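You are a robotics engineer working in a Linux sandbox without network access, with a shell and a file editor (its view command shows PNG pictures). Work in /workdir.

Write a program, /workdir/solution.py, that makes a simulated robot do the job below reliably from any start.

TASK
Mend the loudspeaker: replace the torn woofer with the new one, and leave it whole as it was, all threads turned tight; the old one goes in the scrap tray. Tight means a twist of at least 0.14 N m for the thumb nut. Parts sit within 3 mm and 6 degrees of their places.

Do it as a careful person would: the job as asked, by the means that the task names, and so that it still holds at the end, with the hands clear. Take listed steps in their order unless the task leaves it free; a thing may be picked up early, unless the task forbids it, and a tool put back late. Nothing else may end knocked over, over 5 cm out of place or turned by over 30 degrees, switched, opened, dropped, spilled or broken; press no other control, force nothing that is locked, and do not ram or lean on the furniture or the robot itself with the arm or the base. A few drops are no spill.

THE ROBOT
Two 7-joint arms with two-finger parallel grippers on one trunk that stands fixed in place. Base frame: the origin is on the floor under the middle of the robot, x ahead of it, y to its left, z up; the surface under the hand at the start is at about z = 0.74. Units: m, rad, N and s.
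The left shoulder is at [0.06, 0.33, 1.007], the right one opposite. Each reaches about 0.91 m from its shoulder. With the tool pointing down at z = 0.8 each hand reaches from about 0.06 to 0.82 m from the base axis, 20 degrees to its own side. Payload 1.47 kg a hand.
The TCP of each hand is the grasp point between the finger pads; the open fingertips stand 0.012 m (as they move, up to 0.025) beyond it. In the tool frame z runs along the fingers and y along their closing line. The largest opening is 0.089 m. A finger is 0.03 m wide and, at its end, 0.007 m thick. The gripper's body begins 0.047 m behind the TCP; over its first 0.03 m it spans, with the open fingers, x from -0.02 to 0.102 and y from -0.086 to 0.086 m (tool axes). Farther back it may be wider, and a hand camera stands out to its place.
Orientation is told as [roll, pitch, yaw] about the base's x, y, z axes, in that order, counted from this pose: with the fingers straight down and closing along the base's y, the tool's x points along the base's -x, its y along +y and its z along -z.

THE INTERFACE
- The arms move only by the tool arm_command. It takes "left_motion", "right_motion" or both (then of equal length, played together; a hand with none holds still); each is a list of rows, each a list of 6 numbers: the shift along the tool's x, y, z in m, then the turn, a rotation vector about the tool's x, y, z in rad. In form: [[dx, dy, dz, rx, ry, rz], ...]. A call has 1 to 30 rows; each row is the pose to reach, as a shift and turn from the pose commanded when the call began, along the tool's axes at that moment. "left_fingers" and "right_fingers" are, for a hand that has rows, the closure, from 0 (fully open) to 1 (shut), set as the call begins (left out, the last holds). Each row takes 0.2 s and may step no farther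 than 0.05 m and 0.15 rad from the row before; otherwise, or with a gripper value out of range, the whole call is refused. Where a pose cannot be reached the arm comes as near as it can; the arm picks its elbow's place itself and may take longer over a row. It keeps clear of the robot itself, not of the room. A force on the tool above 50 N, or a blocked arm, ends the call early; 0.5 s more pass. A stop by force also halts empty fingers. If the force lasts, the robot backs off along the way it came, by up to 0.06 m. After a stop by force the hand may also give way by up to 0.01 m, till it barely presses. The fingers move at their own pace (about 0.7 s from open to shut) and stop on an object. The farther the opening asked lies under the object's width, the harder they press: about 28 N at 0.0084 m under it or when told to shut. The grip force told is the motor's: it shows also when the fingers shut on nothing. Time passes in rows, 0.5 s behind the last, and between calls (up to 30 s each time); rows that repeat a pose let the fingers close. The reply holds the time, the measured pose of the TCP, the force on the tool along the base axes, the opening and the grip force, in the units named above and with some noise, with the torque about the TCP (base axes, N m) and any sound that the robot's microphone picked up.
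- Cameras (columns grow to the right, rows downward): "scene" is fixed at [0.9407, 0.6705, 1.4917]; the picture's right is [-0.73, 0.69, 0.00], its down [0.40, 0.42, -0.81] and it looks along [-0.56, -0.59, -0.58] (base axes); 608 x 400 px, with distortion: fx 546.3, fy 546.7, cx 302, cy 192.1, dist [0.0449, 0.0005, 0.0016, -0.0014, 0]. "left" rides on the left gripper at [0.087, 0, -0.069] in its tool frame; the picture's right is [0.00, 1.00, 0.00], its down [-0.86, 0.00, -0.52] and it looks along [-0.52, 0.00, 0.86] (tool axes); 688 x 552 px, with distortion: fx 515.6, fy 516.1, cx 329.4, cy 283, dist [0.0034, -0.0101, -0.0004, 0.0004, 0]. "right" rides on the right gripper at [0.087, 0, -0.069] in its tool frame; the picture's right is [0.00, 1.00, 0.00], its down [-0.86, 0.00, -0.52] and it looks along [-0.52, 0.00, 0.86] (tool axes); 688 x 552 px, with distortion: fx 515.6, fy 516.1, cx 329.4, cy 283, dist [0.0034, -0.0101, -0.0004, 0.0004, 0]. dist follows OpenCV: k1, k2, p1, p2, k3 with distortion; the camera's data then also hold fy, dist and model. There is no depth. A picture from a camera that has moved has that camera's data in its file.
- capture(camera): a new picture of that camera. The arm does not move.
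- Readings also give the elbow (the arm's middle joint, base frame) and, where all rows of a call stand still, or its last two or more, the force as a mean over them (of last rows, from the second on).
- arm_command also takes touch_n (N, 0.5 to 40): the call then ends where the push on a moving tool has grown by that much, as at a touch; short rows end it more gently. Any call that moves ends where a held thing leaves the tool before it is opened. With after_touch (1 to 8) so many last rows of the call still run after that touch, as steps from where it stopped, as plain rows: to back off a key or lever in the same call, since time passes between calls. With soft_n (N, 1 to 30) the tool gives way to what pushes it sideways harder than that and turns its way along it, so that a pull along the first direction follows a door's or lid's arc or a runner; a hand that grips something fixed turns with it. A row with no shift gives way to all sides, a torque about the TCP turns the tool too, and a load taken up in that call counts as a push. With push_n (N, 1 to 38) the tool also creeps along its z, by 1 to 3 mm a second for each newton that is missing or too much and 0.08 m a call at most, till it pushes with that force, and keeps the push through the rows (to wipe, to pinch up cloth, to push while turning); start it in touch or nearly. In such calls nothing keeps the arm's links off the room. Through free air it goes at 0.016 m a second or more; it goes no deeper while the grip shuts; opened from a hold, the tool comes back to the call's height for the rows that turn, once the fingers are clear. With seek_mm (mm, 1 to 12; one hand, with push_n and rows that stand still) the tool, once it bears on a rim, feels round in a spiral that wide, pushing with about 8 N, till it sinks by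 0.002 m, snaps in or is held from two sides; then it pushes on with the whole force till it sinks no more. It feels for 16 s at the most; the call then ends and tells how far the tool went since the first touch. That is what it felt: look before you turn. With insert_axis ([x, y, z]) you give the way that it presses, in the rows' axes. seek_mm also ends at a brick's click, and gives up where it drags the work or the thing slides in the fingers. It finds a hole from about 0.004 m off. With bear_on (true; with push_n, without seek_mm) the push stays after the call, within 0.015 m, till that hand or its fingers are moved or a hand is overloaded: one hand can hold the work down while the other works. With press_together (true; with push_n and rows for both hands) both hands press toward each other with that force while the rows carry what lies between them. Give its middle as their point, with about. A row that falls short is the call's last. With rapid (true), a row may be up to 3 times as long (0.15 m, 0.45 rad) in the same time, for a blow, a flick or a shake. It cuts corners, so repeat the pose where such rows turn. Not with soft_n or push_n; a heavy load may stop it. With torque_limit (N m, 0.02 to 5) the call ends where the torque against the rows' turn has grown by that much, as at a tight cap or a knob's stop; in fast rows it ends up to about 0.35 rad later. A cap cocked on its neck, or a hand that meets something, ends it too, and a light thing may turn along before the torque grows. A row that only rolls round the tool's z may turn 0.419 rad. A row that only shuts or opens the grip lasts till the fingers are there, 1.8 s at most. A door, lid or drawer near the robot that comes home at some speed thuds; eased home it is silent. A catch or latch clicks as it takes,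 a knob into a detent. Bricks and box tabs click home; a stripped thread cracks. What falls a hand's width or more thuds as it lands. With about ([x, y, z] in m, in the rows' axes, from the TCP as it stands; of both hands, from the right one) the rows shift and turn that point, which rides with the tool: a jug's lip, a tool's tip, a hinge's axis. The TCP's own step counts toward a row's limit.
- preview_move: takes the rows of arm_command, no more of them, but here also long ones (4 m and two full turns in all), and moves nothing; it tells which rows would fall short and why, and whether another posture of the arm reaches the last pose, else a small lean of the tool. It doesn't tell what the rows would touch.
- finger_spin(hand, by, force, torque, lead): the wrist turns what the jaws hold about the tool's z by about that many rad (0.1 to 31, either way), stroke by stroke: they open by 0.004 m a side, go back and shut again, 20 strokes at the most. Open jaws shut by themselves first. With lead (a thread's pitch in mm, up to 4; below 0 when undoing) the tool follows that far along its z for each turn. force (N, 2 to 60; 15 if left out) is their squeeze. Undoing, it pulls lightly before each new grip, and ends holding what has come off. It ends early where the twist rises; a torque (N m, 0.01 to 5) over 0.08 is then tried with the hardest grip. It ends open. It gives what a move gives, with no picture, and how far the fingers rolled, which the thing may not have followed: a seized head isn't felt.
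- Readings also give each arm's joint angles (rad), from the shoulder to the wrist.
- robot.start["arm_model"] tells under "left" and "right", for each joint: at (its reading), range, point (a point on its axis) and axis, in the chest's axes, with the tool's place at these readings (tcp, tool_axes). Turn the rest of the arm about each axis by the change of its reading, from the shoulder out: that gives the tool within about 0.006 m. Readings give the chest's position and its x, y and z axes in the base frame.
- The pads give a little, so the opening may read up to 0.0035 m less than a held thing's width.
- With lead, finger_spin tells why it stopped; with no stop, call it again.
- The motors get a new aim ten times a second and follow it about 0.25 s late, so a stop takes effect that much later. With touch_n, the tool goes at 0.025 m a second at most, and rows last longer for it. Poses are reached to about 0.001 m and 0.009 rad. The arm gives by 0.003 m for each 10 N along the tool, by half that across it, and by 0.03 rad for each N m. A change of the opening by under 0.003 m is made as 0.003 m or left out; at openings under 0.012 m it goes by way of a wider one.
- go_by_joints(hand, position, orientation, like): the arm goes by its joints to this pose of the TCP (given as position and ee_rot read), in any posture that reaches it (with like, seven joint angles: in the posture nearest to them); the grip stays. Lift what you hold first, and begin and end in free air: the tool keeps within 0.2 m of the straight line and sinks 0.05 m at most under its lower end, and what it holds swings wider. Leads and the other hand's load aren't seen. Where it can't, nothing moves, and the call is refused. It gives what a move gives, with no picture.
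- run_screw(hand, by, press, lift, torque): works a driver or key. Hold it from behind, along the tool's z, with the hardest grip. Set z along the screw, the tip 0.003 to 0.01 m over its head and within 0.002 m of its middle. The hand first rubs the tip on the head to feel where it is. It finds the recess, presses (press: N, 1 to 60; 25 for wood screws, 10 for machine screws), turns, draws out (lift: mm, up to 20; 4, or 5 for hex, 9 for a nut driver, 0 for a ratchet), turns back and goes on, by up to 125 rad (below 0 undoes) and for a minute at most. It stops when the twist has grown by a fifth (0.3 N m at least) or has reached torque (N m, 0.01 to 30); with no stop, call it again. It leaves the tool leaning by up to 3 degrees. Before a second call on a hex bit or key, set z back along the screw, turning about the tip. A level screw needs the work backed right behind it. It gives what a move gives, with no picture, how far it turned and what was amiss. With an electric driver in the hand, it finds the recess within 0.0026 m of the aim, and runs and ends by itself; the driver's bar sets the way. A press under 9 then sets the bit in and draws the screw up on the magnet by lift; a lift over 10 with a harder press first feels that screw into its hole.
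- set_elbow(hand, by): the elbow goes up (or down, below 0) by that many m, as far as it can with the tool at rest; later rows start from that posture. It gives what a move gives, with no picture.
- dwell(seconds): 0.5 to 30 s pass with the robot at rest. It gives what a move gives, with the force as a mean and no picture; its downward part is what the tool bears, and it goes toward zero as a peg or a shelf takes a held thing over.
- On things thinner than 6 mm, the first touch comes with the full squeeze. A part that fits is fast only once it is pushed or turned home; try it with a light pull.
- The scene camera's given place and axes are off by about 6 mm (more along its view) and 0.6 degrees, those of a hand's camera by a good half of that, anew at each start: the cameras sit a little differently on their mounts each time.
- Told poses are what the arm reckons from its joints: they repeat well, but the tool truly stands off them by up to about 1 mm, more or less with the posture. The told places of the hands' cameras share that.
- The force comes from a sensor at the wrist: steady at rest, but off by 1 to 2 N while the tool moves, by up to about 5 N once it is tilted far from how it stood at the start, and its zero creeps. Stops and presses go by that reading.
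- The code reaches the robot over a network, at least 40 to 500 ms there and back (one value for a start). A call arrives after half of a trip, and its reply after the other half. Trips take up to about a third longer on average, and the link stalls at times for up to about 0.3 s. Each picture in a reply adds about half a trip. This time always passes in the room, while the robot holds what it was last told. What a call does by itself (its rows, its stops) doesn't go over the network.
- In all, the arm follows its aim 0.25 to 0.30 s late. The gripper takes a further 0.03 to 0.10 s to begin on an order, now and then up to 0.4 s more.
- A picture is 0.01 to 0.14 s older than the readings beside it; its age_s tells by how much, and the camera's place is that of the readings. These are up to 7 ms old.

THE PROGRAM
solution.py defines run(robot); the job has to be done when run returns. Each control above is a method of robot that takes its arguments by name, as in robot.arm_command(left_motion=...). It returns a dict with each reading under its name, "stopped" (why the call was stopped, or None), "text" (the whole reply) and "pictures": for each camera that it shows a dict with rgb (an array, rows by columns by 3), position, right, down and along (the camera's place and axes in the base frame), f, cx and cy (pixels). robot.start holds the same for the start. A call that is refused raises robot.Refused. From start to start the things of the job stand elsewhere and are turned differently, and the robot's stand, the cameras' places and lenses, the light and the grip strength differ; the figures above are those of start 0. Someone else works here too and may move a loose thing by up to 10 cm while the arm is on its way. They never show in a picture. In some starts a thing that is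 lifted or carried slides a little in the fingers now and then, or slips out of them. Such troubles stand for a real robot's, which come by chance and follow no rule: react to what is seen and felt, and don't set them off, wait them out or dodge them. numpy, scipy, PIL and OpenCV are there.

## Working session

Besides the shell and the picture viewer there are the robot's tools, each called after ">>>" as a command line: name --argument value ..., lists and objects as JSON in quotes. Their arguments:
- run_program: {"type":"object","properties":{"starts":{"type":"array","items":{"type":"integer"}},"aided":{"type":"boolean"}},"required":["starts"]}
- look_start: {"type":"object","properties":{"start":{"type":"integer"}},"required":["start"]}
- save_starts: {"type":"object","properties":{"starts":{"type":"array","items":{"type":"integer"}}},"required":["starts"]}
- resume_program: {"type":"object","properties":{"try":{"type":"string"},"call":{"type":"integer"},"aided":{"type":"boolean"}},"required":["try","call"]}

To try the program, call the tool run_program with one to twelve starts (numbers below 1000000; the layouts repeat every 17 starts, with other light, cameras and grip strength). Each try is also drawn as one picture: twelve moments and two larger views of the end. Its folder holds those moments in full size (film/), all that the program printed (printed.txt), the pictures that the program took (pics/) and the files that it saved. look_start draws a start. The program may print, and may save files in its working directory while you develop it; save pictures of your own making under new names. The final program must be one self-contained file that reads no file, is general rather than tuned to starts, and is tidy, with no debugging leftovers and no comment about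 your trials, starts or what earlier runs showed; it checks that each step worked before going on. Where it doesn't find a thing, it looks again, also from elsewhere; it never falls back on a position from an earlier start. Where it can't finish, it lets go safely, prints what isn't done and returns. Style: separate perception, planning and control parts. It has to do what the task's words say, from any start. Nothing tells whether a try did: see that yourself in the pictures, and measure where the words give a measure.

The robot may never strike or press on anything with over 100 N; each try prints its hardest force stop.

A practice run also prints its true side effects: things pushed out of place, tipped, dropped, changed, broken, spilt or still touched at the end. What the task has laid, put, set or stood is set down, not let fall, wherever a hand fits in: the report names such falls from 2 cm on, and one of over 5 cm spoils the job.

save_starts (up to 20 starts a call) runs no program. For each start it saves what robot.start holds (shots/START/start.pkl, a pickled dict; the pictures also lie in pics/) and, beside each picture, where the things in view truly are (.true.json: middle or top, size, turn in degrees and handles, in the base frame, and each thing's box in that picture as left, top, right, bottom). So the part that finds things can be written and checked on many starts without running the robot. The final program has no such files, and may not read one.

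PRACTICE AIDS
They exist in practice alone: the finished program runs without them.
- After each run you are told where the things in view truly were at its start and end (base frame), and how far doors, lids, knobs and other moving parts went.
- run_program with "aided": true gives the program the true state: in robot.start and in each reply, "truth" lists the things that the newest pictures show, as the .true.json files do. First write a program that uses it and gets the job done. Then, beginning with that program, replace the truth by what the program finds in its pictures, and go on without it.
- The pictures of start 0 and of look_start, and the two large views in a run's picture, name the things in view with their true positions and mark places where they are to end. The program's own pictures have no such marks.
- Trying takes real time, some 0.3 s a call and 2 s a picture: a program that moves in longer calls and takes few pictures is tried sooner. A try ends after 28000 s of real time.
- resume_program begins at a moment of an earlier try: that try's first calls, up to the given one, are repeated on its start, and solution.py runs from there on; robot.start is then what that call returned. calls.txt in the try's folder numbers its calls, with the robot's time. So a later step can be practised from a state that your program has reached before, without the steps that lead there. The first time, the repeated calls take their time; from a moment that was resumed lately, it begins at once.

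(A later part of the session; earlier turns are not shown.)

```bash
cd /workdir && cat src/d_arm.py src/e_bench.py
```

```text
# --------------------------------------------------------------------------
# Control: one arm
# --------------------------------------------------------------------------

TOOL_AXES = np.diag([-1.0, 1.0, -1.0])      # between the hand's axes and the tool's, either way
OPEN = 0.089
STILL = np.zeros(6)
WRIST_SHARE = 0.94          # of a turn of the hand; the rest of the arm does the remainder

# A held part, its pose in the hand's frame, and the step from its fitted pose to its true one.
Load = namedtuple("Load", "part hold bias")


class Trouble(Exception):
    """A step did not go as planned."""


class Arm:
    def __init__(self, robot, side):
        self.robot, self.side = robot, side
        self.mount = np.zeros(6)
        self.load = None
        self._read(robot.start)
        self.aim = self.pose

    def _read(self, reply):
        mine = {key.split("_", 1)[1]: value for key, value in reply.items() if key.startswith(self.side + "_")}
        self.pose = Pose(np.array(mine["position"]), Rotation.from_euler("xyz", mine["ee_rot"]).as_matrix())
        self.elbow = np.array(mine["elbow"])
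        self.twist = mine["moment"][2]
        self.opening = mine["grip_width"]
        self.wrist = mine["joint angles"][6]
        self.stopped = reply["stopped"]

    def call(self, control, aim=None, **arguments):
        """Run one of the robot's controls; aim is the pose that it commands if it runs to its end."""
        try:
            reply = getattr(self.robot, control)(**arguments)
        except self.robot.Refused as refusal:
            raise Trouble(f"the robot refused a move ({refusal})") from None
        self._read(reply)
        short = "out of reach" in reply["text"]
        astray = aim is None or np.linalg.norm(aim.p - self.pose.p) > 0.004
        self.aim = self.pose if astray or short or self.stopped else aim
        if self.load and self.opening < self.load.part.width / 2:
            raise Trouble(f"the {self.load.part.name} slipped out of the fingers")
        if short and astray:
            raise Trouble("a pose was out of reach")

    def play(self, rows, opening=None, **options):
        """Run rows given in the hand's axes. Tells whether a stop that was asked for ended them."""
        arguments = {self.side + "_motion": [(np.reshape(row, (2, 3)) @ TOOL_AXES).ravel().tolist() for row in rows]}
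        if opening is not None:
            arguments[self.side + "_fingers"] = 1 - opening / OPEN
        self.call("arm_command", None if "push_n" in options else self.aim.nudged(rows[-1]), **arguments, **options)
        if self.stopped and not options:
            raise Trouble(f"the arm was {self.stopped}")
        return bool(self.stopped)

    def follow(self, poses, opening=None, **options):
        for first in range(0, len(poses), 22):
            steps = [self.aim.inverse() @ pose for pose in poses[first:first + 22]]
            rows = [np.r_[step.p, Rotation.from_matrix(step.R).as_rotvec()] for step in steps]
            if self.play(rows, opening, **options):
                return True
        return False

    def middle_yaw(self, point):
        """The hand's yaw at the point with the wrist in the middle of its range."""
        return self.aim.yaw + wrap(bearing(point) - bearing(self.aim.p)) - self.wrist / WRIST_SHARE

    def move(self, target, opening=None, stride=0.02, **options):
        """Go straight to the target, turning the way that keeps the wrist in its range."""
        spin, middle = wrap(target.yaw - self.aim.yaw), self.middle_yaw(target.p)
        if abs(spin) > 0.2:
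            spin = middle + wrap(target.yaw - middle) - self.aim.yaw
        return self.follow(line(self.aim, target, stride, spin), opening, **options)

    def feel(self, target, force, stride=0.001):
        """Go toward the target till something is touched. Tells whether it was."""
        return self.move(target, stride=stride, touch_n=force)

    def settle(self, target):
        """Go to a target close by, and take out what is left of the miss."""
        for gain in (1.0, 0.8, 0.6, 0.5):
            miss = target.p - self.pose.p
            twist = Rotation.from_matrix(target.R @ self.pose.R.T).as_rotvec()
            if np.linalg.norm(miss * [1, 1, 0.5]) < 0.0005 and np.linalg.norm(twist) < 0.012:
                break
            self.move(Pose(self.aim.p + gain * miss, turn(gain * twist) @ self.aim.R))
        self.aim = target

    def fingers(self, opening):
        self.play([STILL], opening)

    def grip(self, part):
        self.fingers(0.0)
        if abs(self.opening - part.width) > 0.004:
            raise Trouble(f"the fingers did not shut on the {part.name}")

    def elbow_swing(self):
        """How far the elbow has strayed from the upright plane through shoulder and hand."""
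        return abs((self.elbow - SHOULDER) @ heading(bearing(self.pose.p) + np.pi / 2))

    def straighten(self, point):
        """Take the hand to the point in the posture that leaves the wrist its whole range."""
        hand = upright_hand(point)
        self.call("go_by_joints", hand, hand=self.side, position=[float(value) for value in point],
                  orientation=[0.0, 0.0, hand.yaw], like=[-bearing(point), 0.1, 0.0, 1.8, 0.0, 1.2, 0.0])

    def picture(self):
        shot = self.robot.capture(camera=self.side)["pictures"][self.side]
        return Picture(shot, self.mount, self.opening)


# --------------------------------------------------------------------------
# Control: looking for things, picking them up and putting them down
# --------------------------------------------------------------------------

RIGHT_REST = np.array([0.25, -0.45, 1.1])
LOOKOUT = np.array([0.40, 0.36, 1.2])
WORKSPACE = np.array([0.55, 0.1, TABLE_Z])
SWEEP = ((0.6, 0.4), (0.6, 0.1), (0.55, -0.2), (0.35, -0.1), (0.35, 0.3))
NUT_OPENING = 0.028


class Bench:
    """The left arm at the table, with what it knows of the things there."""

    def __init__(self, robot):
        self.robot = robot
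        self.arm = Arm(robot, "left")
        self.baffle = TABLE_Z + CABINET_HEIGHT
        self.cabinet = None
        self.places = {}        # by name: where a thing was last seen or left
        self.rests = {}         # by name: where a woofer or the guard can be put back
        self.views, self.viewed, self.viewpoint = [], None, None
        self.setbacks = 0

    # Looking

    def hop(self, target, opening=None, height=None):
        """Rise to travelling height, go across, and come down to the target."""
        arm, height = self.arm, height or self.baffle + CRUISE
        if arm.aim.p[2] < height - 0.005:
            arm.move(within_reach(Pose(at_height(arm.aim.p, height), arm.aim.R)))
        over = within_reach(Pose(at_height(target.p, max(height, target.p[2])), target.R))
        arm.move(over, opening, stride=0.025 if arm.load else 0.04)
        if np.linalg.norm(over.p - target.p) > 0.0001:
            arm.move(target)

    def view(self, point, height, wrist):
        self.hop(viewing_pose(point, height, wrist), OPEN)
        return self.arm.picture()

    def two_views(self, point):
        """Close pictures of the point from two sides; the last ones, if the arm has not stirred since."""
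        if self.viewpoint is not self.arm.aim or np.linalg.norm(point - self.viewed) > 0.1:
            height = max(CRUISE, self.baffle + CRUISE - point[2])
            wrists = sorted((-1.3, 1.3), key=lambda wrist: abs(wrist - self.arm.wrist))
            self.views = [self.view(point, height, wrist) for wrist in wrists]
            self.viewed, self.viewpoint = point, self.arm.aim
        return self.views

    def scene(self):
        self.hop(upright_hand(LOOKOUT))
        return Picture(self.robot.capture(camera="scene")["pictures"]["scene"])

    def survey(self, near):
        """Ever wider views, each with the middle and the radius of the ground that it shows."""
        if near is not None:
            for wrist in (2.3, -1.0):
                yield self.view(at_height(near.p, self.baffle), 0.22, wrist), near.p, 0.17
        yield self.scene(), WORKSPACE, 0.55
        for point in SWEEP:
            yield self.view(at_height(point, self.baffle), 0.25, 2.3 * (point[0] > 0.5)), point, 0.25

    def levels(self, part):
        """The heights at which the part may stand."""
        table = self.baffle - CABINET_HEIGHT
        if part is SCRAP_TRAY:
            return [table]
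        if part.name == CABINET.name:
            return [self.baffle]
        if part in NUTS or part is GUARD:
            return [self.baffle + 0.004, table + 0.002]
        return [table + WOOFER_DEPTH + 0.002, self.baffle, self.baffle + WOOFER_DEPTH]

    def leads(self, part):
        """Poses at which the part may be, the likeliest first."""
        near = self.places.get(part.name)
        if near is not None:
            yield near
        for picture, centre, radius in self.survey(near):
            seen = ranked(s for z in self.levels(part) for s in detect(picture, part, at_height(centre, z), radius))
            yield from (s.pose for s in seen[:4] if s.agreement > 0.5)

    def other_nuts(self, nut):
        return [self.places[other.name].p for other in NUTS if other is not nut and other.name in self.places]

    def find(self, part):
        others = self.other_nuts(part) if part in NUTS else []
        for lead in self.leads(part):
            if all(apart(lead.p, other) > 0.012 for other in others):
                pose = recognise(self.two_views(lead.p), part, lead, others)
                if pose is not None:
                    self.places[part.name] = part.turned_like(pose, self.places.get(part.name, pose).yaw)
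                    return self.places[part.name]
        raise Trouble(f"the {part.name} is nowhere to be seen")

    def look_at_cabinet(self):
        pose = self.find(CABINET)
        if apart(pose.p, self.viewed) > 0.02:
            self.viewpoint = None
            pose = self.find(CABINET)
        pose = cabinet_exactly(self.views, Pose.level(at_height(pose.p, self.baffle), pose.yaw))
        self.cabinet = self.places[CABINET.name] = Pose.level(at_height(pose.p, self.baffle), pose.yaw)

    def free_place(self):
        table = TableMap(self.cabinet)
        nearest_x = min(pose.p[0] for pose in self.places.values())
        beyond = self.cabinet.shifted([0.05, 0.15, 0.0])
        for picture, _, _ in self.survey(beyond):
            table.add(picture)
            place = table_place(table, nearest_x)
            if place is not None:
                return place
        raise Trouble("there is no free place on the table")

    # Getting ready

    def clear_the_way(self):
        right = Arm(self.robot, "right")
        right.follow(line(right.aim, Pose(RIGHT_REST, right.aim.R), 0.035, 0.0))
        self.arm.straighten(LOOKOUT)

    def mend_posture(self):
        if self.arm.elbow_swing() > 0.08:
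            self.hop(upright_hand(LOOKOUT), OPEN)
            self.arm.straighten(LOOKOUT)

    def calibrate(self):
        """Fit the hand camera's mount to views of the loudspeaker from all sides, and feel its height."""
        arm = self.arm
        for lead in self.leads(LOUDSPEAKER):
            far = self.view(at_height(lead.p, self.baffle), 0.19, 0.0)
            rough = detect(far, LOUDSPEAKER, at_height(lead.p, self.baffle), 0.06)
            if not rough or rough[0].agreement < 0.5:
                continue
            guess = Pose.level(at_height(rough[0].pose.p, self.baffle), rough[0].pose.yaw)
            pictures = [far] + [self.view(guess.p, CRUISE, wrist) for wrist in (-2.4, -0.8, 0.8, 2.4)]
            found = refine(pictures, LOUDSPEAKER.edges, guess, CABINET.spread(1e-5), narrowing(20), calibrate=True)
            if found.agreement > 0.7:
                break
        else:
            raise Trouble("the loudspeaker is nowhere to be seen")
        knob = Pose.level(found.pose.p + (FLANGE + KNOB_TOP + fingertip(0.0)) * UP, arm.aim.yaw)
        arm.fingers(0.0)
        arm.move(knob.lifted(0.015))
        if not arm.feel(knob.lifted(-0.015), 2.5) or abs(arm.pose.p[2] - knob.p[2]) > 0.01:
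            raise Trouble("the guard's knob is not where it was seen")
        self.baffle += arm.pose.p[2] - knob.p[2] + 0.0005
        guess = Pose(at_height(found.pose.p, self.baffle), found.pose.R)
        found = refine(pictures, LOUDSPEAKER.edges, guess, CABINET.spread(1e-5), narrowing(8), calibrate=True)
        arm.mount = far.mount
        self.cabinet = self.places[CABINET.name] = found.pose

    # Handling

    def close_on(self, part, pose, spin, lean=0.0):
        """Come down on the part, with a last look from close by, and shut the fingers. Gives its pose."""
        arm = self.arm
        self.hop(grip_pose(part, pose, spin, lean).lifted(0.04), part.width + (0.008 if part in NUTS else 0.011))
        seen = refine([arm.picture()], part.edges, pose, part.spread(0.0001), narrowing(8))
        if seen.agreement < 0.5:
            raise Trouble(f"the {part.name} is no longer where it was")
        grip = grip_pose(part, seen.pose, spin, lean)
        arm.settle(grip.lifted(0.025))
        if not arm.feel(grip, 5, stride=0.004):
            arm.settle(grip)
        elif np.linalg.norm(arm.pose.p - grip.p) > 0.003:
            raise Trouble(f"the fingers met something on the way to the {part.name}")
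        arm.grip(part)
        return seen.pose

    def pick(self, part, pose, spin, lean=0.0):
        arm = self.arm
        if pose.tilt < 0.04:
            pose = Pose.level(pose.p, pose.yaw)
        pose = self.close_on(part, pose, spin, lean)
        hold = arm.pose.inverse() @ pose
        hold = hold.shifted([0, -hold.p[1], 0])
        seen = pose_in_hand(arm.picture(), part, arm.pose, arm.pose @ hold)
        bias = seen.pose.inverse() @ arm.pose @ hold
        if seen.agreement < 0.5 or np.linalg.norm(bias.p) > 0.003 or bias.tilt > 0.1:
            bias = Pose.level(np.zeros(3))
        arm.load = Load(part, hold, bias)
        if arm.feel(arm.aim.shifted(0.016 * UP), 14, stride=0.004):
            arm.move(arm.aim.shifted([0, 0, -0.001]))
            arm.load = None
            raise Trouble(f"the {part.name} is caught")

    def held_pose(self):
        return self.arm.pose @ self.arm.load.hold

    def hand_for(self, pose):
        return pose @ self.arm.load.hold.inverse()

    def check_hold(self):
        """Look whether the load has slid in the fingers, and allow for it. Tells whether it has."""
        arm = self.arm
        part, hold, bias = arm.load
        seen = pose_in_hand(arm.picture(), part, arm.pose, arm.pose @ hold @ bias.inverse())
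        now = arm.pose.inverse() @ seen.pose @ bias
        change = hold.inverse() @ now
        slid = seen.agreement > 0.45 and (np.linalg.norm(change.p) > 0.0015 or change.tilt > 0.02)
        if slid:
            arm.load = Load(part, now, bias)
        return slid

    def carry(self, target, gap):
        """Take the held woofer or guard, clear over the nuts, to gap above the target."""
        part, hold, _ = self.arm.load
        clear = self.baffle + NUT_HEIGHT + 0.012 + (0.0 if part is GUARD else WOOFER_DEPTH)
        over = Pose(at_height(target.p, clear if gap is None else target.p[2] + gap), target.R)
        self.hop(self.hand_for(over), height=clear - (target.R @ hold.R.T @ hold.p)[2])
        if self.check_hold():
            self.arm.move(self.hand_for(over))

    def let_go(self):
        arm, part = self.arm, self.arm.load.part
        self.places[part.name], arm.load = self.held_pose(), None
        arm.fingers(part.width + (0.008 if part in NUTS else 0.011))
        arm.move(arm.aim.lifted(0.035))

    def lower_on(self, target, force):
        """Lower the load till it bears on something. Gives the gap that is left above the target."""
        for _ in range(2):
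            touched = self.arm.feel(self.hand_for(target.lifted(-0.007)), force)
            gap = self.held_pose().p[2] - target.p[2]
            if not touched:
                raise Trouble(f"there is nothing under the {self.arm.load.part.name}")
            if gap < 0.002:
                break
        return gap

    def set_down(self, point):
        """Stand the held woofer or guard at the point."""
        part, hold, _ = self.arm.load
        target = standing_pose(point, hold, self.cabinet)
        self.carry(target, 0.035)
        if self.arm.feel(self.hand_for(target.lifted(0.007)), 4, stride=0.004) or self.lower_on(target, 3) > 0.007:
            raise Trouble(f"something is in the way under the {part.name}")
        self.let_go()

    def seat(self, seat):
        """Put the held woofer or guard down over the studs."""
        arm, part = self.arm, self.arm.load.part
        hover = Pose(at_height(seat.p, self.baffle + STUD_HEIGHT + 0.004), seat.R)
        self.carry(seat, None)
        if arm.feel(self.hand_for(hover), 4, stride=0.004):
            raise Trouble(f"something is in the way under the {part.name}")
        self.check_hold()
        arm.settle(self.hand_for(hover))
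        if not arm.feel(self.hand_for(seat.lifted(-0.005)), 4):
            raise Trouble(f"there is nothing under the {part.name}")
        if self.held_pose().p[2] - seat.p[2] > 0.0015:
            arm.play([STILL] * 3, push_n=8, seek_mm=3)
        if self.held_pose().p[2] - seat.p[2] > 0.003:
            raise Trouble(f"the {part.name} does not go down over the studs")
        self.let_go()

    def obstacles(self, nut):
        """What the fingers must keep clear of on the baffle."""
        return ([(stud, 0.003) for stud in self.cabinet.point(STUDS)] + [(self.cabinet.p, 0.04)]
                + [(other, 0.011) for other in self.other_nuts(nut)])

    def pick_far(self, part, pose):
        """Pick up a part that stands too far off for an upright hand. Tells whether it does."""
        lean = reaching_lean(part, pose.p)
        if lean is None:
            raise Trouble(f"the {part.name} is out of reach")
        if lean > 0:
            self.pick(part, pose, upright_hand(pose.p).yaw - pose.yaw, lean)
        return lean > 0

    def pick_nut(self, nut, pose, wrist):
        """After a setback the nut is taken from another side."""
        if abs(pose.p[2] - self.baffle) < 0.003:
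            pose = Pose(at_height(pose.p, self.baffle), pose.R)
        yaw = nut_yaw(pose.p, wrist - self.setbacks % 3, self.cabinet, self.obstacles(nut))
        self.pick(nut, pose, yaw - pose.yaw)

    def upright_load(self, point, yaw):
        """The held part standing upright at the point, with the hand at the yaw given."""
        return Pose.level(point, yaw - self.arm.load.hold.inverse().yaw)

    def carry_nut(self, point, yaw):
        """Take the held nut round the guard to the point, where the hand has the yaw given."""
        arm = self.arm
        way = way_round(self.cabinet, self.held_pose().p, point)
        for index, waypoint in enumerate(way + [point]):
            hand = self.hand_for(self.upright_load(waypoint, yaw if index else arm.aim.yaw))
            if arm.feel(within_reach(hand, 0.01), 5, stride=0.005):
                self.check_hold()
                raise Trouble(f"the {arm.load.part.name} met something on its way")

    def park_nut(self):
        nut = self.arm.load.part
        place = parking_place(self.cabinet, self.held_pose().p, self.other_nuts(nut))
        if place is None:
            raise Trouble("there is no room for a nut on the baffle")
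        self.carry_nut(place + 0.006 * UP, nut_yaw(place, self.arm.wrist, self.cabinet, self.obstacles(nut)))
        if self.lower_on(Pose(place, self.held_pose().R), 2) > 0.006:
            raise Trouble(f"something is in the way under the {nut.name}")
        self.let_go()

    def free_hand(self):
        """After a trouble: put back what is still held, or note where it fell."""
        arm = self.arm
        if arm.load and arm.opening < arm.load.part.width / 2:
            self.places[arm.load.part.name], arm.load = self.held_pose(), None
        if arm.load is None:
            if arm.opening < NUT_OPENING - 0.003:
                arm.fingers(NUT_OPENING)
            return
        part = arm.load.part
        if part in NUTS:
            self.park_nut()
        elif from_cabinet(self.cabinet, self.rests[part.name].p) < 0:
            self.seat(self.rests[part.name])
        else:
            self.set_down(self.rests[part.name].p)

    def withdraw(self):
        """Let go of anything on whatever is below it, and take the hand clear."""
        arm = self.arm
        if arm.load and arm.opening > arm.load.part.width / 2:
            arm.feel(Pose(at_height(arm.aim.p, self.baffle - CABINET_HEIGHT + 0.02), arm.aim.R), 3, stride=0.003)
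            self.let_go()
        arm.load = None
        self.free_hand()
        self.hop(upright_hand(LOOKOUT), OPEN)
```

```bash
cd /workdir && cat src/f_job.py; cat src/z_dev.py
```

```text
# --------------------------------------------------------------------------
# Control: the thumb nuts' threads
# --------------------------------------------------------------------------

LOWEST_GRIP = 0.0425        # TCP over the baffle; lower down the fingertips meet the guard
CLEAR_OF_NUT = 0.017        # how far the hand rises from its grip to turn back
SNUG, TIGHT = 0.08, 0.22    # N m
MOST_STROKES = 16


class Thread:
    """Wrist strokes on a nut that stands on its stud. way is 1 to undo it and -1 to do it up."""

    def __init__(self, bench, nut, point, way):
        self.bench, self.arm, self.nut, self.way = bench, bench.arm, nut, way
        self.axis, self.foot = at_height(point, bench.baffle), point[2] - bench.baffle
        outward = point - bench.cabinet.p
        self.start, self.span = stroke_range(self.arm.middle_yaw(point), np.arctan2(outward[1], outward[0]), way)
        self.turned = 0.0
        self.free_twist = 0.0

    def grip_pose(self):
        return Pose.level(self.axis + max(LOWEST_GRIP, self.foot + NUT.grip + 0.002) * UP, self.start)

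    def come_down(self):
        arm, grip = self.arm, self.grip_pose()
        arm.settle(grip.lifted(CLEAR_OF_NUT))
        self.free_twist = arm.twist
        if arm.feel(grip, 6, stride=0.004) and arm.pose.p[2] > grip.p[2] + 0.002:
            raise Trouble(f"the fingers met something on the way to the {self.nut.name}")
        arm.grip(self.nut)

    def take_hold(self):
        self.bench.hop(self.grip_pose().lifted(0.03), NUT_OPENING)
        self.come_down()

    def stroke(self, angle, **options):
        """Turn the nut, following its thread. Tells whether a stop that was asked for ended the stroke."""
        arm, before = self.arm, self.arm.pose.yaw
        count = int(abs(angle) / 0.41) + 1
        rows = [np.array([0, 0, PITCH * a / (2 * np.pi), 0, 0, a]) for a in angle * np.arange(1, count + 1) / count]
        stopped = arm.play(rows, **options)
        if arm.opening < NUT.width / 2:
            raise Trouble(f"the {self.nut.name} slipped out of the fingers")
        angle = self.way * ((self.way * (arm.pose.yaw - before) + 0.3) % (2 * np.pi) - 0.3) if stopped else angle
        self.turned += angle
        self.foot = np.clip(self.foot + PITCH * angle / (2 * np.pi), NUT_SEAT, NUT_LOOSE)
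        return stopped

    def regrip(self):
        """Open, turn back clear over the guard, and take the nut again."""
        arm = self.arm
        arm.fingers(NUT_OPENING)
        back, self.turned = -self.turned, 0.0
        back += wrap(self.start - arm.aim.yaw - back)
        count = int(abs(back) / 0.41) + 1
        arm.play([[0, 0, CLEAR_OF_NUT, 0, 0, a] for a in back * np.arange(count + 1) / count])
        self.come_down()

    def lifts_off(self):
        """Pull lightly. Tells whether the nut has come along."""
        arm = self.arm
        if arm.feel(arm.aim.lifted(0.007), 4, stride=0.002):
            return False
        arm.load = Load(self.nut, Pose.level([0, 0, -NUT.grip - 0.002]), Pose.level(np.zeros(3)))
        return True

    def undo(self):
        """Ends with the nut off its stud, in the fingers."""
        self.take_hold()
        for _ in range(MOST_STROKES):
            self.stroke(self.span)
            if self.lifts_off():
                return
            self.regrip()
        raise Trouble(f"the {self.nut.name} does not come off")

    def engage(self):
        """With the fingers on a nut that rests on its stud: start the thread, or else take the nut up again."""
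        arm = self.arm
        arm.load = None
        arm.move(arm.aim.lifted(-0.001))
        if not self.stroke(max(self.span, -4.5), torque_limit=SNUG) and self.lifts_off():
            raise Trouble(f"the {self.nut.name} did not take the thread")

    def tighten(self):
        """Turn on in small steps, reading the twist at rest. Gives the highest twist."""
        twists = []
        while len(twists) < 16 and max(twists, default=0.0) < TIGHT:
            self.stroke(-0.06)
            twists.append(self.arm.twist - self.free_twist)
        return max(twists)

    def do_up(self):
        """Ends with the nut tight and the fingers open."""
        arm = self.arm
        self.take_hold()
        if self.foot > NUT_LOOSE - 0.002:
            self.engage()
            self.regrip()
        for _ in range(MOST_STROKES):
            snug = self.stroke(self.span, torque_limit=SNUG)
            self.regrip()
            if not snug:
                continue
            twist = self.tighten()
            if SNUG < twist < TIGHT:
                self.regrip()
                arm.fingers(NUT_OPENING)
                arm.call("finger_spin", hand=arm.side, by=2.0, lead=1000 * PITCH, force=50, torque=TIGHT)
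                twist = TIGHT if "torque asked" in (arm.stopped or "") else twist
            if twist >= TIGHT:
                arm.fingers(NUT_OPENING)
                return arm.move(arm.aim.lifted(0.03))
            self.regrip()
        raise Trouble(f"the {self.nut.name} does not come tight")


# --------------------------------------------------------------------------
# Control: the job
#
# Each step looks first. It tells True if it finds its work done; otherwise it
# acts and is run again, so that everything it does is checked by the next look.
# --------------------------------------------------------------------------

MOST_PASSES = 12


class Repair:
    def __init__(self, robot):
        self.bench = Bench(robot)
        self.home = None            # where the cabinet stood at first
        self.tight = set()

    def steps(self):
        yield "finding the loudspeaker and the new woofer", self.get_ready
        yield "bringing the nuts within reach", self.draw_near
        for index, nut in enumerate(NUTS):
            yield f"taking off the {nut.name}", partial(self.take_off_nut, index)
        yield "taking off the guard", self.take_off_guard
        yield "putting the torn woofer in the scrap tray", self.scrap_woofer
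        yield "fitting the new woofer", partial(self.fit, NEW_WOOFER, 0.0)
        yield "fitting the guard", partial(self.fit, GUARD, FLANGE)
        for index, nut in enumerate(NUTS):
            yield f"tightening the {nut.name}", partial(self.put_on_nut, index)
        yield "seeing that the torn woofer is still in the scrap tray", self.scrap_woofer

    def achieve(self, step):
        reason, self.bench.setbacks = "it would not stay done", 0
        for _ in range(MOST_PASSES):
            try:
                self.bench.free_hand()
                self.bench.mend_posture()
                if step():
                    return
            except Trouble as trouble:
                self.bench.setbacks += 1
                reason = str(trouble)
                print(f"Trouble: {reason}.")
        raise Trouble(reason)

    def get_ready(self):
        bench = self.bench
        if self.home is None:
            bench.calibrate()
            self.home = bench.cabinet
            bench.places[OLD_WOOFER.name] = self.home
            bench.places[GUARD.name] = self.home.lifted(FLANGE)
            for nut, stud in zip(NUTS, self.home.point(STUDS)):
                bench.places[nut.name] = Pose.level(stud + NUT_SEAT * UP)
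        new = NEW_WOOFER.turned_like(bench.find(NEW_WOOFER), self.home.yaw)
        bench.rests[NEW_WOOFER.name] = bench.places[NEW_WOOFER.name] = new
        bench.find(SCRAP_TRAY)
        return True

    def slide_cabinet(self, shift):
        """Draw the whole loudspeaker over the table by the guard's knob."""
        bench, arm = self.bench, self.bench.arm
        guard = bench.cabinet.lifted(FLANGE)
        across = np.arctan2(shift[1], shift[0]) + np.pi / 2 - guard.yaw
        spin = min((across, across + np.pi), key=lambda a: abs(wrist_angle(grip_pose(GUARD, guard, a))))
        bench.close_on(GUARD, guard, spin)
        give = 0.003 * shift / np.linalg.norm(shift)
        arm.move(arm.aim.shifted(shift + give), stride=0.003)
        arm.move(arm.aim.shifted(-give))
        arm.fingers(GUARD.width + 0.011)
        for part in (CABINET, OLD_WOOFER, GUARD):
            bench.places[part.name] = bench.places[part.name].shifted(shift)

    def draw_near(self):
        self.bench.look_at_cabinet()
        farthest = max(self.bench.cabinet.point(STUDS), key=lambda stud: apart(stud, SHOULDER))
        excess = apart(farthest, SHOULDER) - NUT_REACH
        if excess > 0.002:
            self.slide_cabinet(-(excess + 0.003) * heading(bearing(farthest)))
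        return excess <= 0.002

    def look_at_nut(self, index):
        """The foot of a stud, the pose of its nut, and whether the nut is on it."""
        bench = self.bench
        bench.look_at_cabinet()
        stud, nut = bench.cabinet.point(STUDS[index]), NUTS[index]
        pose = bench.places[nut.name] = nut_on_stud(bench.views, stud) or bench.find(nut)
        return stud, pose, apart(pose.p, stud) < 0.004

    def take_off_nut(self, index):
        bench, nut = self.bench, NUTS[index]
        _, pose, on_stud = self.look_at_nut(index)
        if on_stud:
            Thread(bench, nut, pose.p, 1).undo()
        elif is_parked(bench.cabinet, pose.p):
            return True
        elif not bench.pick_far(nut, pose):
            bench.pick_nut(nut, pose, 1.0)
        bench.park_nut()
        return False

    def take_off_guard(self):
        bench = self.bench
        if from_cabinet(bench.cabinet, bench.find(GUARD).p) > 0.06:
            return True
        place = bench.free_place()
        bench.look_at_cabinet()
        bench.rests[GUARD.name] = bench.cabinet.lifted(FLANGE)
        pose = bench.find(GUARD)
        bench.pick(GUARD, pose, ear_spin(GUARD, pose, None, bench.cabinet))
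        bench.set_down(place)
        bench.rests[GUARD.name] = bench.places[GUARD.name]
        return False

    def scrap_woofer(self):
        bench = self.bench
        tray = bench.find(SCRAP_TRAY)
        pose = bench.find(OLD_WOOFER)
        if stands_in(tray, pose):
            return True
        place, lean = scrap_plan(tray)
        if place is None:
            raise Trouble("the scrap tray is out of reach")
        if pose.tilt < 0.04:
            bench.rests[OLD_WOOFER.name] = pose
        bench.pick(OLD_WOOFER, pose, ear_spin(OLD_WOOFER, pose, None, bench.cabinet, lean), lean)
        bench.set_down(place)
        return False

    def fit(self, part, rise):
        bench = self.bench
        bench.look_at_cabinet()
        seat, pose = bench.cabinet.lifted(rise), bench.find(part)
        if sits_at(part, pose, seat):
            return True
        if bench.pick_far(part, pose):
            bench.set_down(bench.rests[part.name].p)
            return False
        if pose.tilt < 0.04 and from_cabinet(bench.cabinet, pose.p) > 0.06:
            bench.rests[part.name] = pose
        bench.pick(part, pose, ear_spin(part, pose, seat, bench.cabinet))
        bench.seat(seat)
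        return False

    def put_on_nut(self, index):
        bench, nut = self.bench, NUTS[index]
        stud, pose, on_stud = self.look_at_nut(index)
        if not on_stud:
            self.tight.discard(index)
            if bench.pick_far(nut, pose):
                bench.park_nut()
            else:
                bench.pick_nut(nut, pose, 2.3)
                self.start_nut(nut, stud)
        elif index not in self.tight:
            Thread(bench, nut, pose.p, -1).do_up()
            self.tight.add(index)
        elif pose.p[2] - stud[2] < NUT_SEAT + 0.0015:
            return True
        else:
            Thread(bench, nut, pose.p, 1).undo()
            bench.park_nut()
        return False

    def start_nut(self, nut, stud):
        """Set the held nut on the stud and give it its first turn."""
        bench, arm = self.bench, self.bench.arm
        thread = Thread(bench, nut, stud + NUT_LOOSE * UP, -1)
        bench.carry_nut(stud + (STUD_HEIGHT + 0.004) * UP, thread.start)
        if bench.check_hold():
            raise Trouble(f"the {nut.name} has slid in the fingers")
        resting = bench.upright_load(stud + NUT_LOOSE * UP, thread.start)
        arm.settle(bench.hand_for(resting.lifted(0.005)))
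        bench.lower_on(resting, 2)
        bench.places[nut.name] = resting
        thread.engage()
        arm.fingers(NUT_OPENING)


def run(robot):
    repair = Repair(robot)
    steps = list(repair.steps())
    try:
        repair.bench.clear_the_way()
        while steps:
            repair.achieve(steps[0][1])
            steps.pop(0)
    except Trouble as trouble:
        print(f"Stopped: {trouble}. Not done: " + "; ".join(name for name, _ in steps) + ".")
    try:
        repair.bench.withdraw()
    except Trouble as trouble:
        print(f"The hand could not be taken clear: {trouble}.")
    if not steps:
        print("The loudspeaker is mended and the torn woofer is in the scrap tray.")


# ---- development harness (not part of the final program) ----
import pickle, traceback, time
np.set_printoptions(precision=4, suppress=True, linewidth=250)
_LOG = open('log.txt', 'w', buffering=1)
_S = dict(n=0, t=0.0, truth={}, meta=[])
def log(*a): print(*a, file=_LOG)
def _where():
    return '>'.join(f.name for f in traceback.extract_stack() if f.name in _NAMES)[-60:]
_NAMES = {n for c in (Bench, Thread, Repair) for n in vars(c)} - {'achieve', 'hop', '__init__'} | {'settle', 'feel', 'grip', 'fingers'}
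def _true(reply):
    seen = {}
    for t in reply.get('truth') or []:
        if 'centre' in t: seen.setdefault(t['name'], []).append(t)
    _S['truth'] = seen
    return seen
def _tpose(name):
    key = {'cabinet': 'speaker cabinet', 'guard': 'wire guard'}.get(name, 'thumb nut' if 'nut' in name else name)
    out = []
    for t in _S['truth'].get(key, []):
        a = np.radians(t['yaw']); c = np.array(t['centre'])
        p = {'speaker cabinet': at_height(c - 0.042 * heading(a), 0.862), 'wire guard': c - 0.007 * heading(a) - 0.0185 * UP,
             'thumb nut': c - 0.009 * UP, 'scrap tray': at_height(c, 0.74)}.get(key, c - 0.007 * heading(a) + 0.0187 * UP)
        out.append((p, t['yaw'], t['tilt']))
    return out
def _cmp(name, pose):
    ts = _tpose(name)
    if pose is None or not ts: return str(ts)
    p, y, tilt = min(ts, key=lambda t: np.linalg.norm(t[0] - pose.p))
    return 'p %s y %.1f tilt %.1f | err mm %s true yaw %s tilt %s' % (pose.p, np.degrees(pose.yaw), np.degrees(pose.tilt), (1000 * (pose.p - p)).round(1), y, tilt)
class _Robot:
    def __init__(s, robot): s.r = robot; s.start = robot.start; s.Refused = robot.Refused
    def __getattr__(s, name):
        def call(**kw):
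            try: r = getattr(s.r, name)(**kw)
            except s.Refused as e: log('REFUSED', name, e, kw); raise
            _S['n'] += 1
            if name == 'capture':
                seen = _true(r); a = _S.get('bench').arm
                _S['meta'].append(dict(n=_S['n'], where=_where(), truth=r.get('truth'), mount=a.mount, opening=a.opening, pose=tuple(a.pose), cam=kw['camera'], load=a.load and (a.load.part.name, tuple(a.load.hold))))
                pickle.dump(_S['meta'], open('meta.pkl', 'wb'))
                log(_S['n'], 'pic', _where())
                return r
            side = 'right' if 'right_motion' in kw else 'left'
            extra = [l for l in r['text'].split('\n') if not l.startswith(('left_', 'right_', 'chest', 'clock', 'truth', 'left joints allow', 'right joints allow', 'stopped', 'stops so far'))]
            f = r.get(side + '_mean force', r[side + '_contact_force'])
            log(_S['n'], 't%.0f' % r['clock'], _where(), 'p', np.array(r[side + '_position']), 'o', np.array(r[side + '_ee_rot']), 'F', np.array(f), 'Mz', r[side + '_moment'][2], 'w', r[side + '_grip_width'],
                'q7', r[side + '_joint angles'][6], 'es %.2f' % ((np.array(r['left_elbow']) - SHOULDER) @ heading(bearing(r['left_position']) + np.pi / 2)), ('STOP ' + r['stopped'].split(';')[0][11:70]) if r['stopped'] else '', extra or '')
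            return r
        return call
def _wrap(owner, name, show):
    old = owner[name] if isinstance(owner, dict) else getattr(owner, name)
    def new(*a, **k):
        out = old(*a, **k)
        try: log('   #', name, show(out, *a))
        except Exception: log(traceback.format_exc())
        return out
    if isinstance(owner, dict): owner[name] = new
    else: setattr(owner, name, new)
_G = globals()
_wrap(_G, 'recognise', lambda o, pics, part, *a: (part.name, _cmp(part.name, o), o and round(judge(pics, part.edges, o).agreement, 2)))
_wrap(_G, 'cabinet_exactly', lambda o, pics, p: (_cmp('cabinet', o), (1000 * (o.p - p.p)).round(1)))
_wrap(_G, 'nut_on_stud', lambda o, pics, stud: (_cmp('nut', o), o and ((1000 * (o.p - stud)).round(1), round(judge(pics, NUT.edges, o).agreement, 2))))
_wrap(_G, 'pose_in_hand', lambda o, pic, part, hand, e: (part.name, _cmp(part.name, o.pose), 'a %.2f' % o.agreement, 'change', (1000 * (e.inverse() @ o.pose).p).round(1), round(np.degrees((e.inverse() @ o.pose).tilt), 1)))
_wrap(Bench, 'close_on', lambda o, b, part, pose, *a: (part.name, 'moved', (1000 * (o.p - pose.p)).round(1)))
_wrap(Bench, 'calibrate', lambda o, b: (b.baffle, b.arm.mount))
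_wrap(Bench, 'free_place', lambda o, b: o)
_wrap(Bench, 'check_hold', lambda o, b: o and 'SLID')
_wrap(_G, 'scrap_plan', lambda o, t: o)
_init = Trouble.__init__
Trouble.__init__ = lambda s, m: (log('TROUBLE', _S['n'], m), _init(s, m))[1]
_mend = Bench.mend_posture
def _mp(b):
    r = _S['repair']
    _S.setdefault('states', {})[_S['n']] = dict(mount=b.arm.mount, baffle=b.baffle, cabinet=b.cabinet and tuple(b.cabinet), places={k: tuple(v) for k, v in b.places.items()}, rests={k: tuple(v) for k, v in b.rests.items()}, home=r.home and tuple(r.home), tight=set(r.tight), step=_S['step'])
    pickle.dump(_S['states'], open('states.pkl', 'wb'))
    log('-- pass after call', _S['n'])
    return _mend(b)
Bench.mend_posture = _mp
_achieve = Repair.achieve
def _ach(s, step):
    _S['bench'] = s.bench; _S['repair'] = s; _S['step'] = _S.get('step', -1) + 1
    log('== STEP', getattr(step, 'func', step).__name__, [getattr(a, 'name', a) for a in getattr(step, 'args', [])])
    return _achieve(s, step)
Repair.achieve = _ach
_run = run
def run(robot):
    try: _run(_Robot(robot))
    except Exception: log(traceback.format_exc()); print('EXC', traceback.format_exc()[-600:])
```

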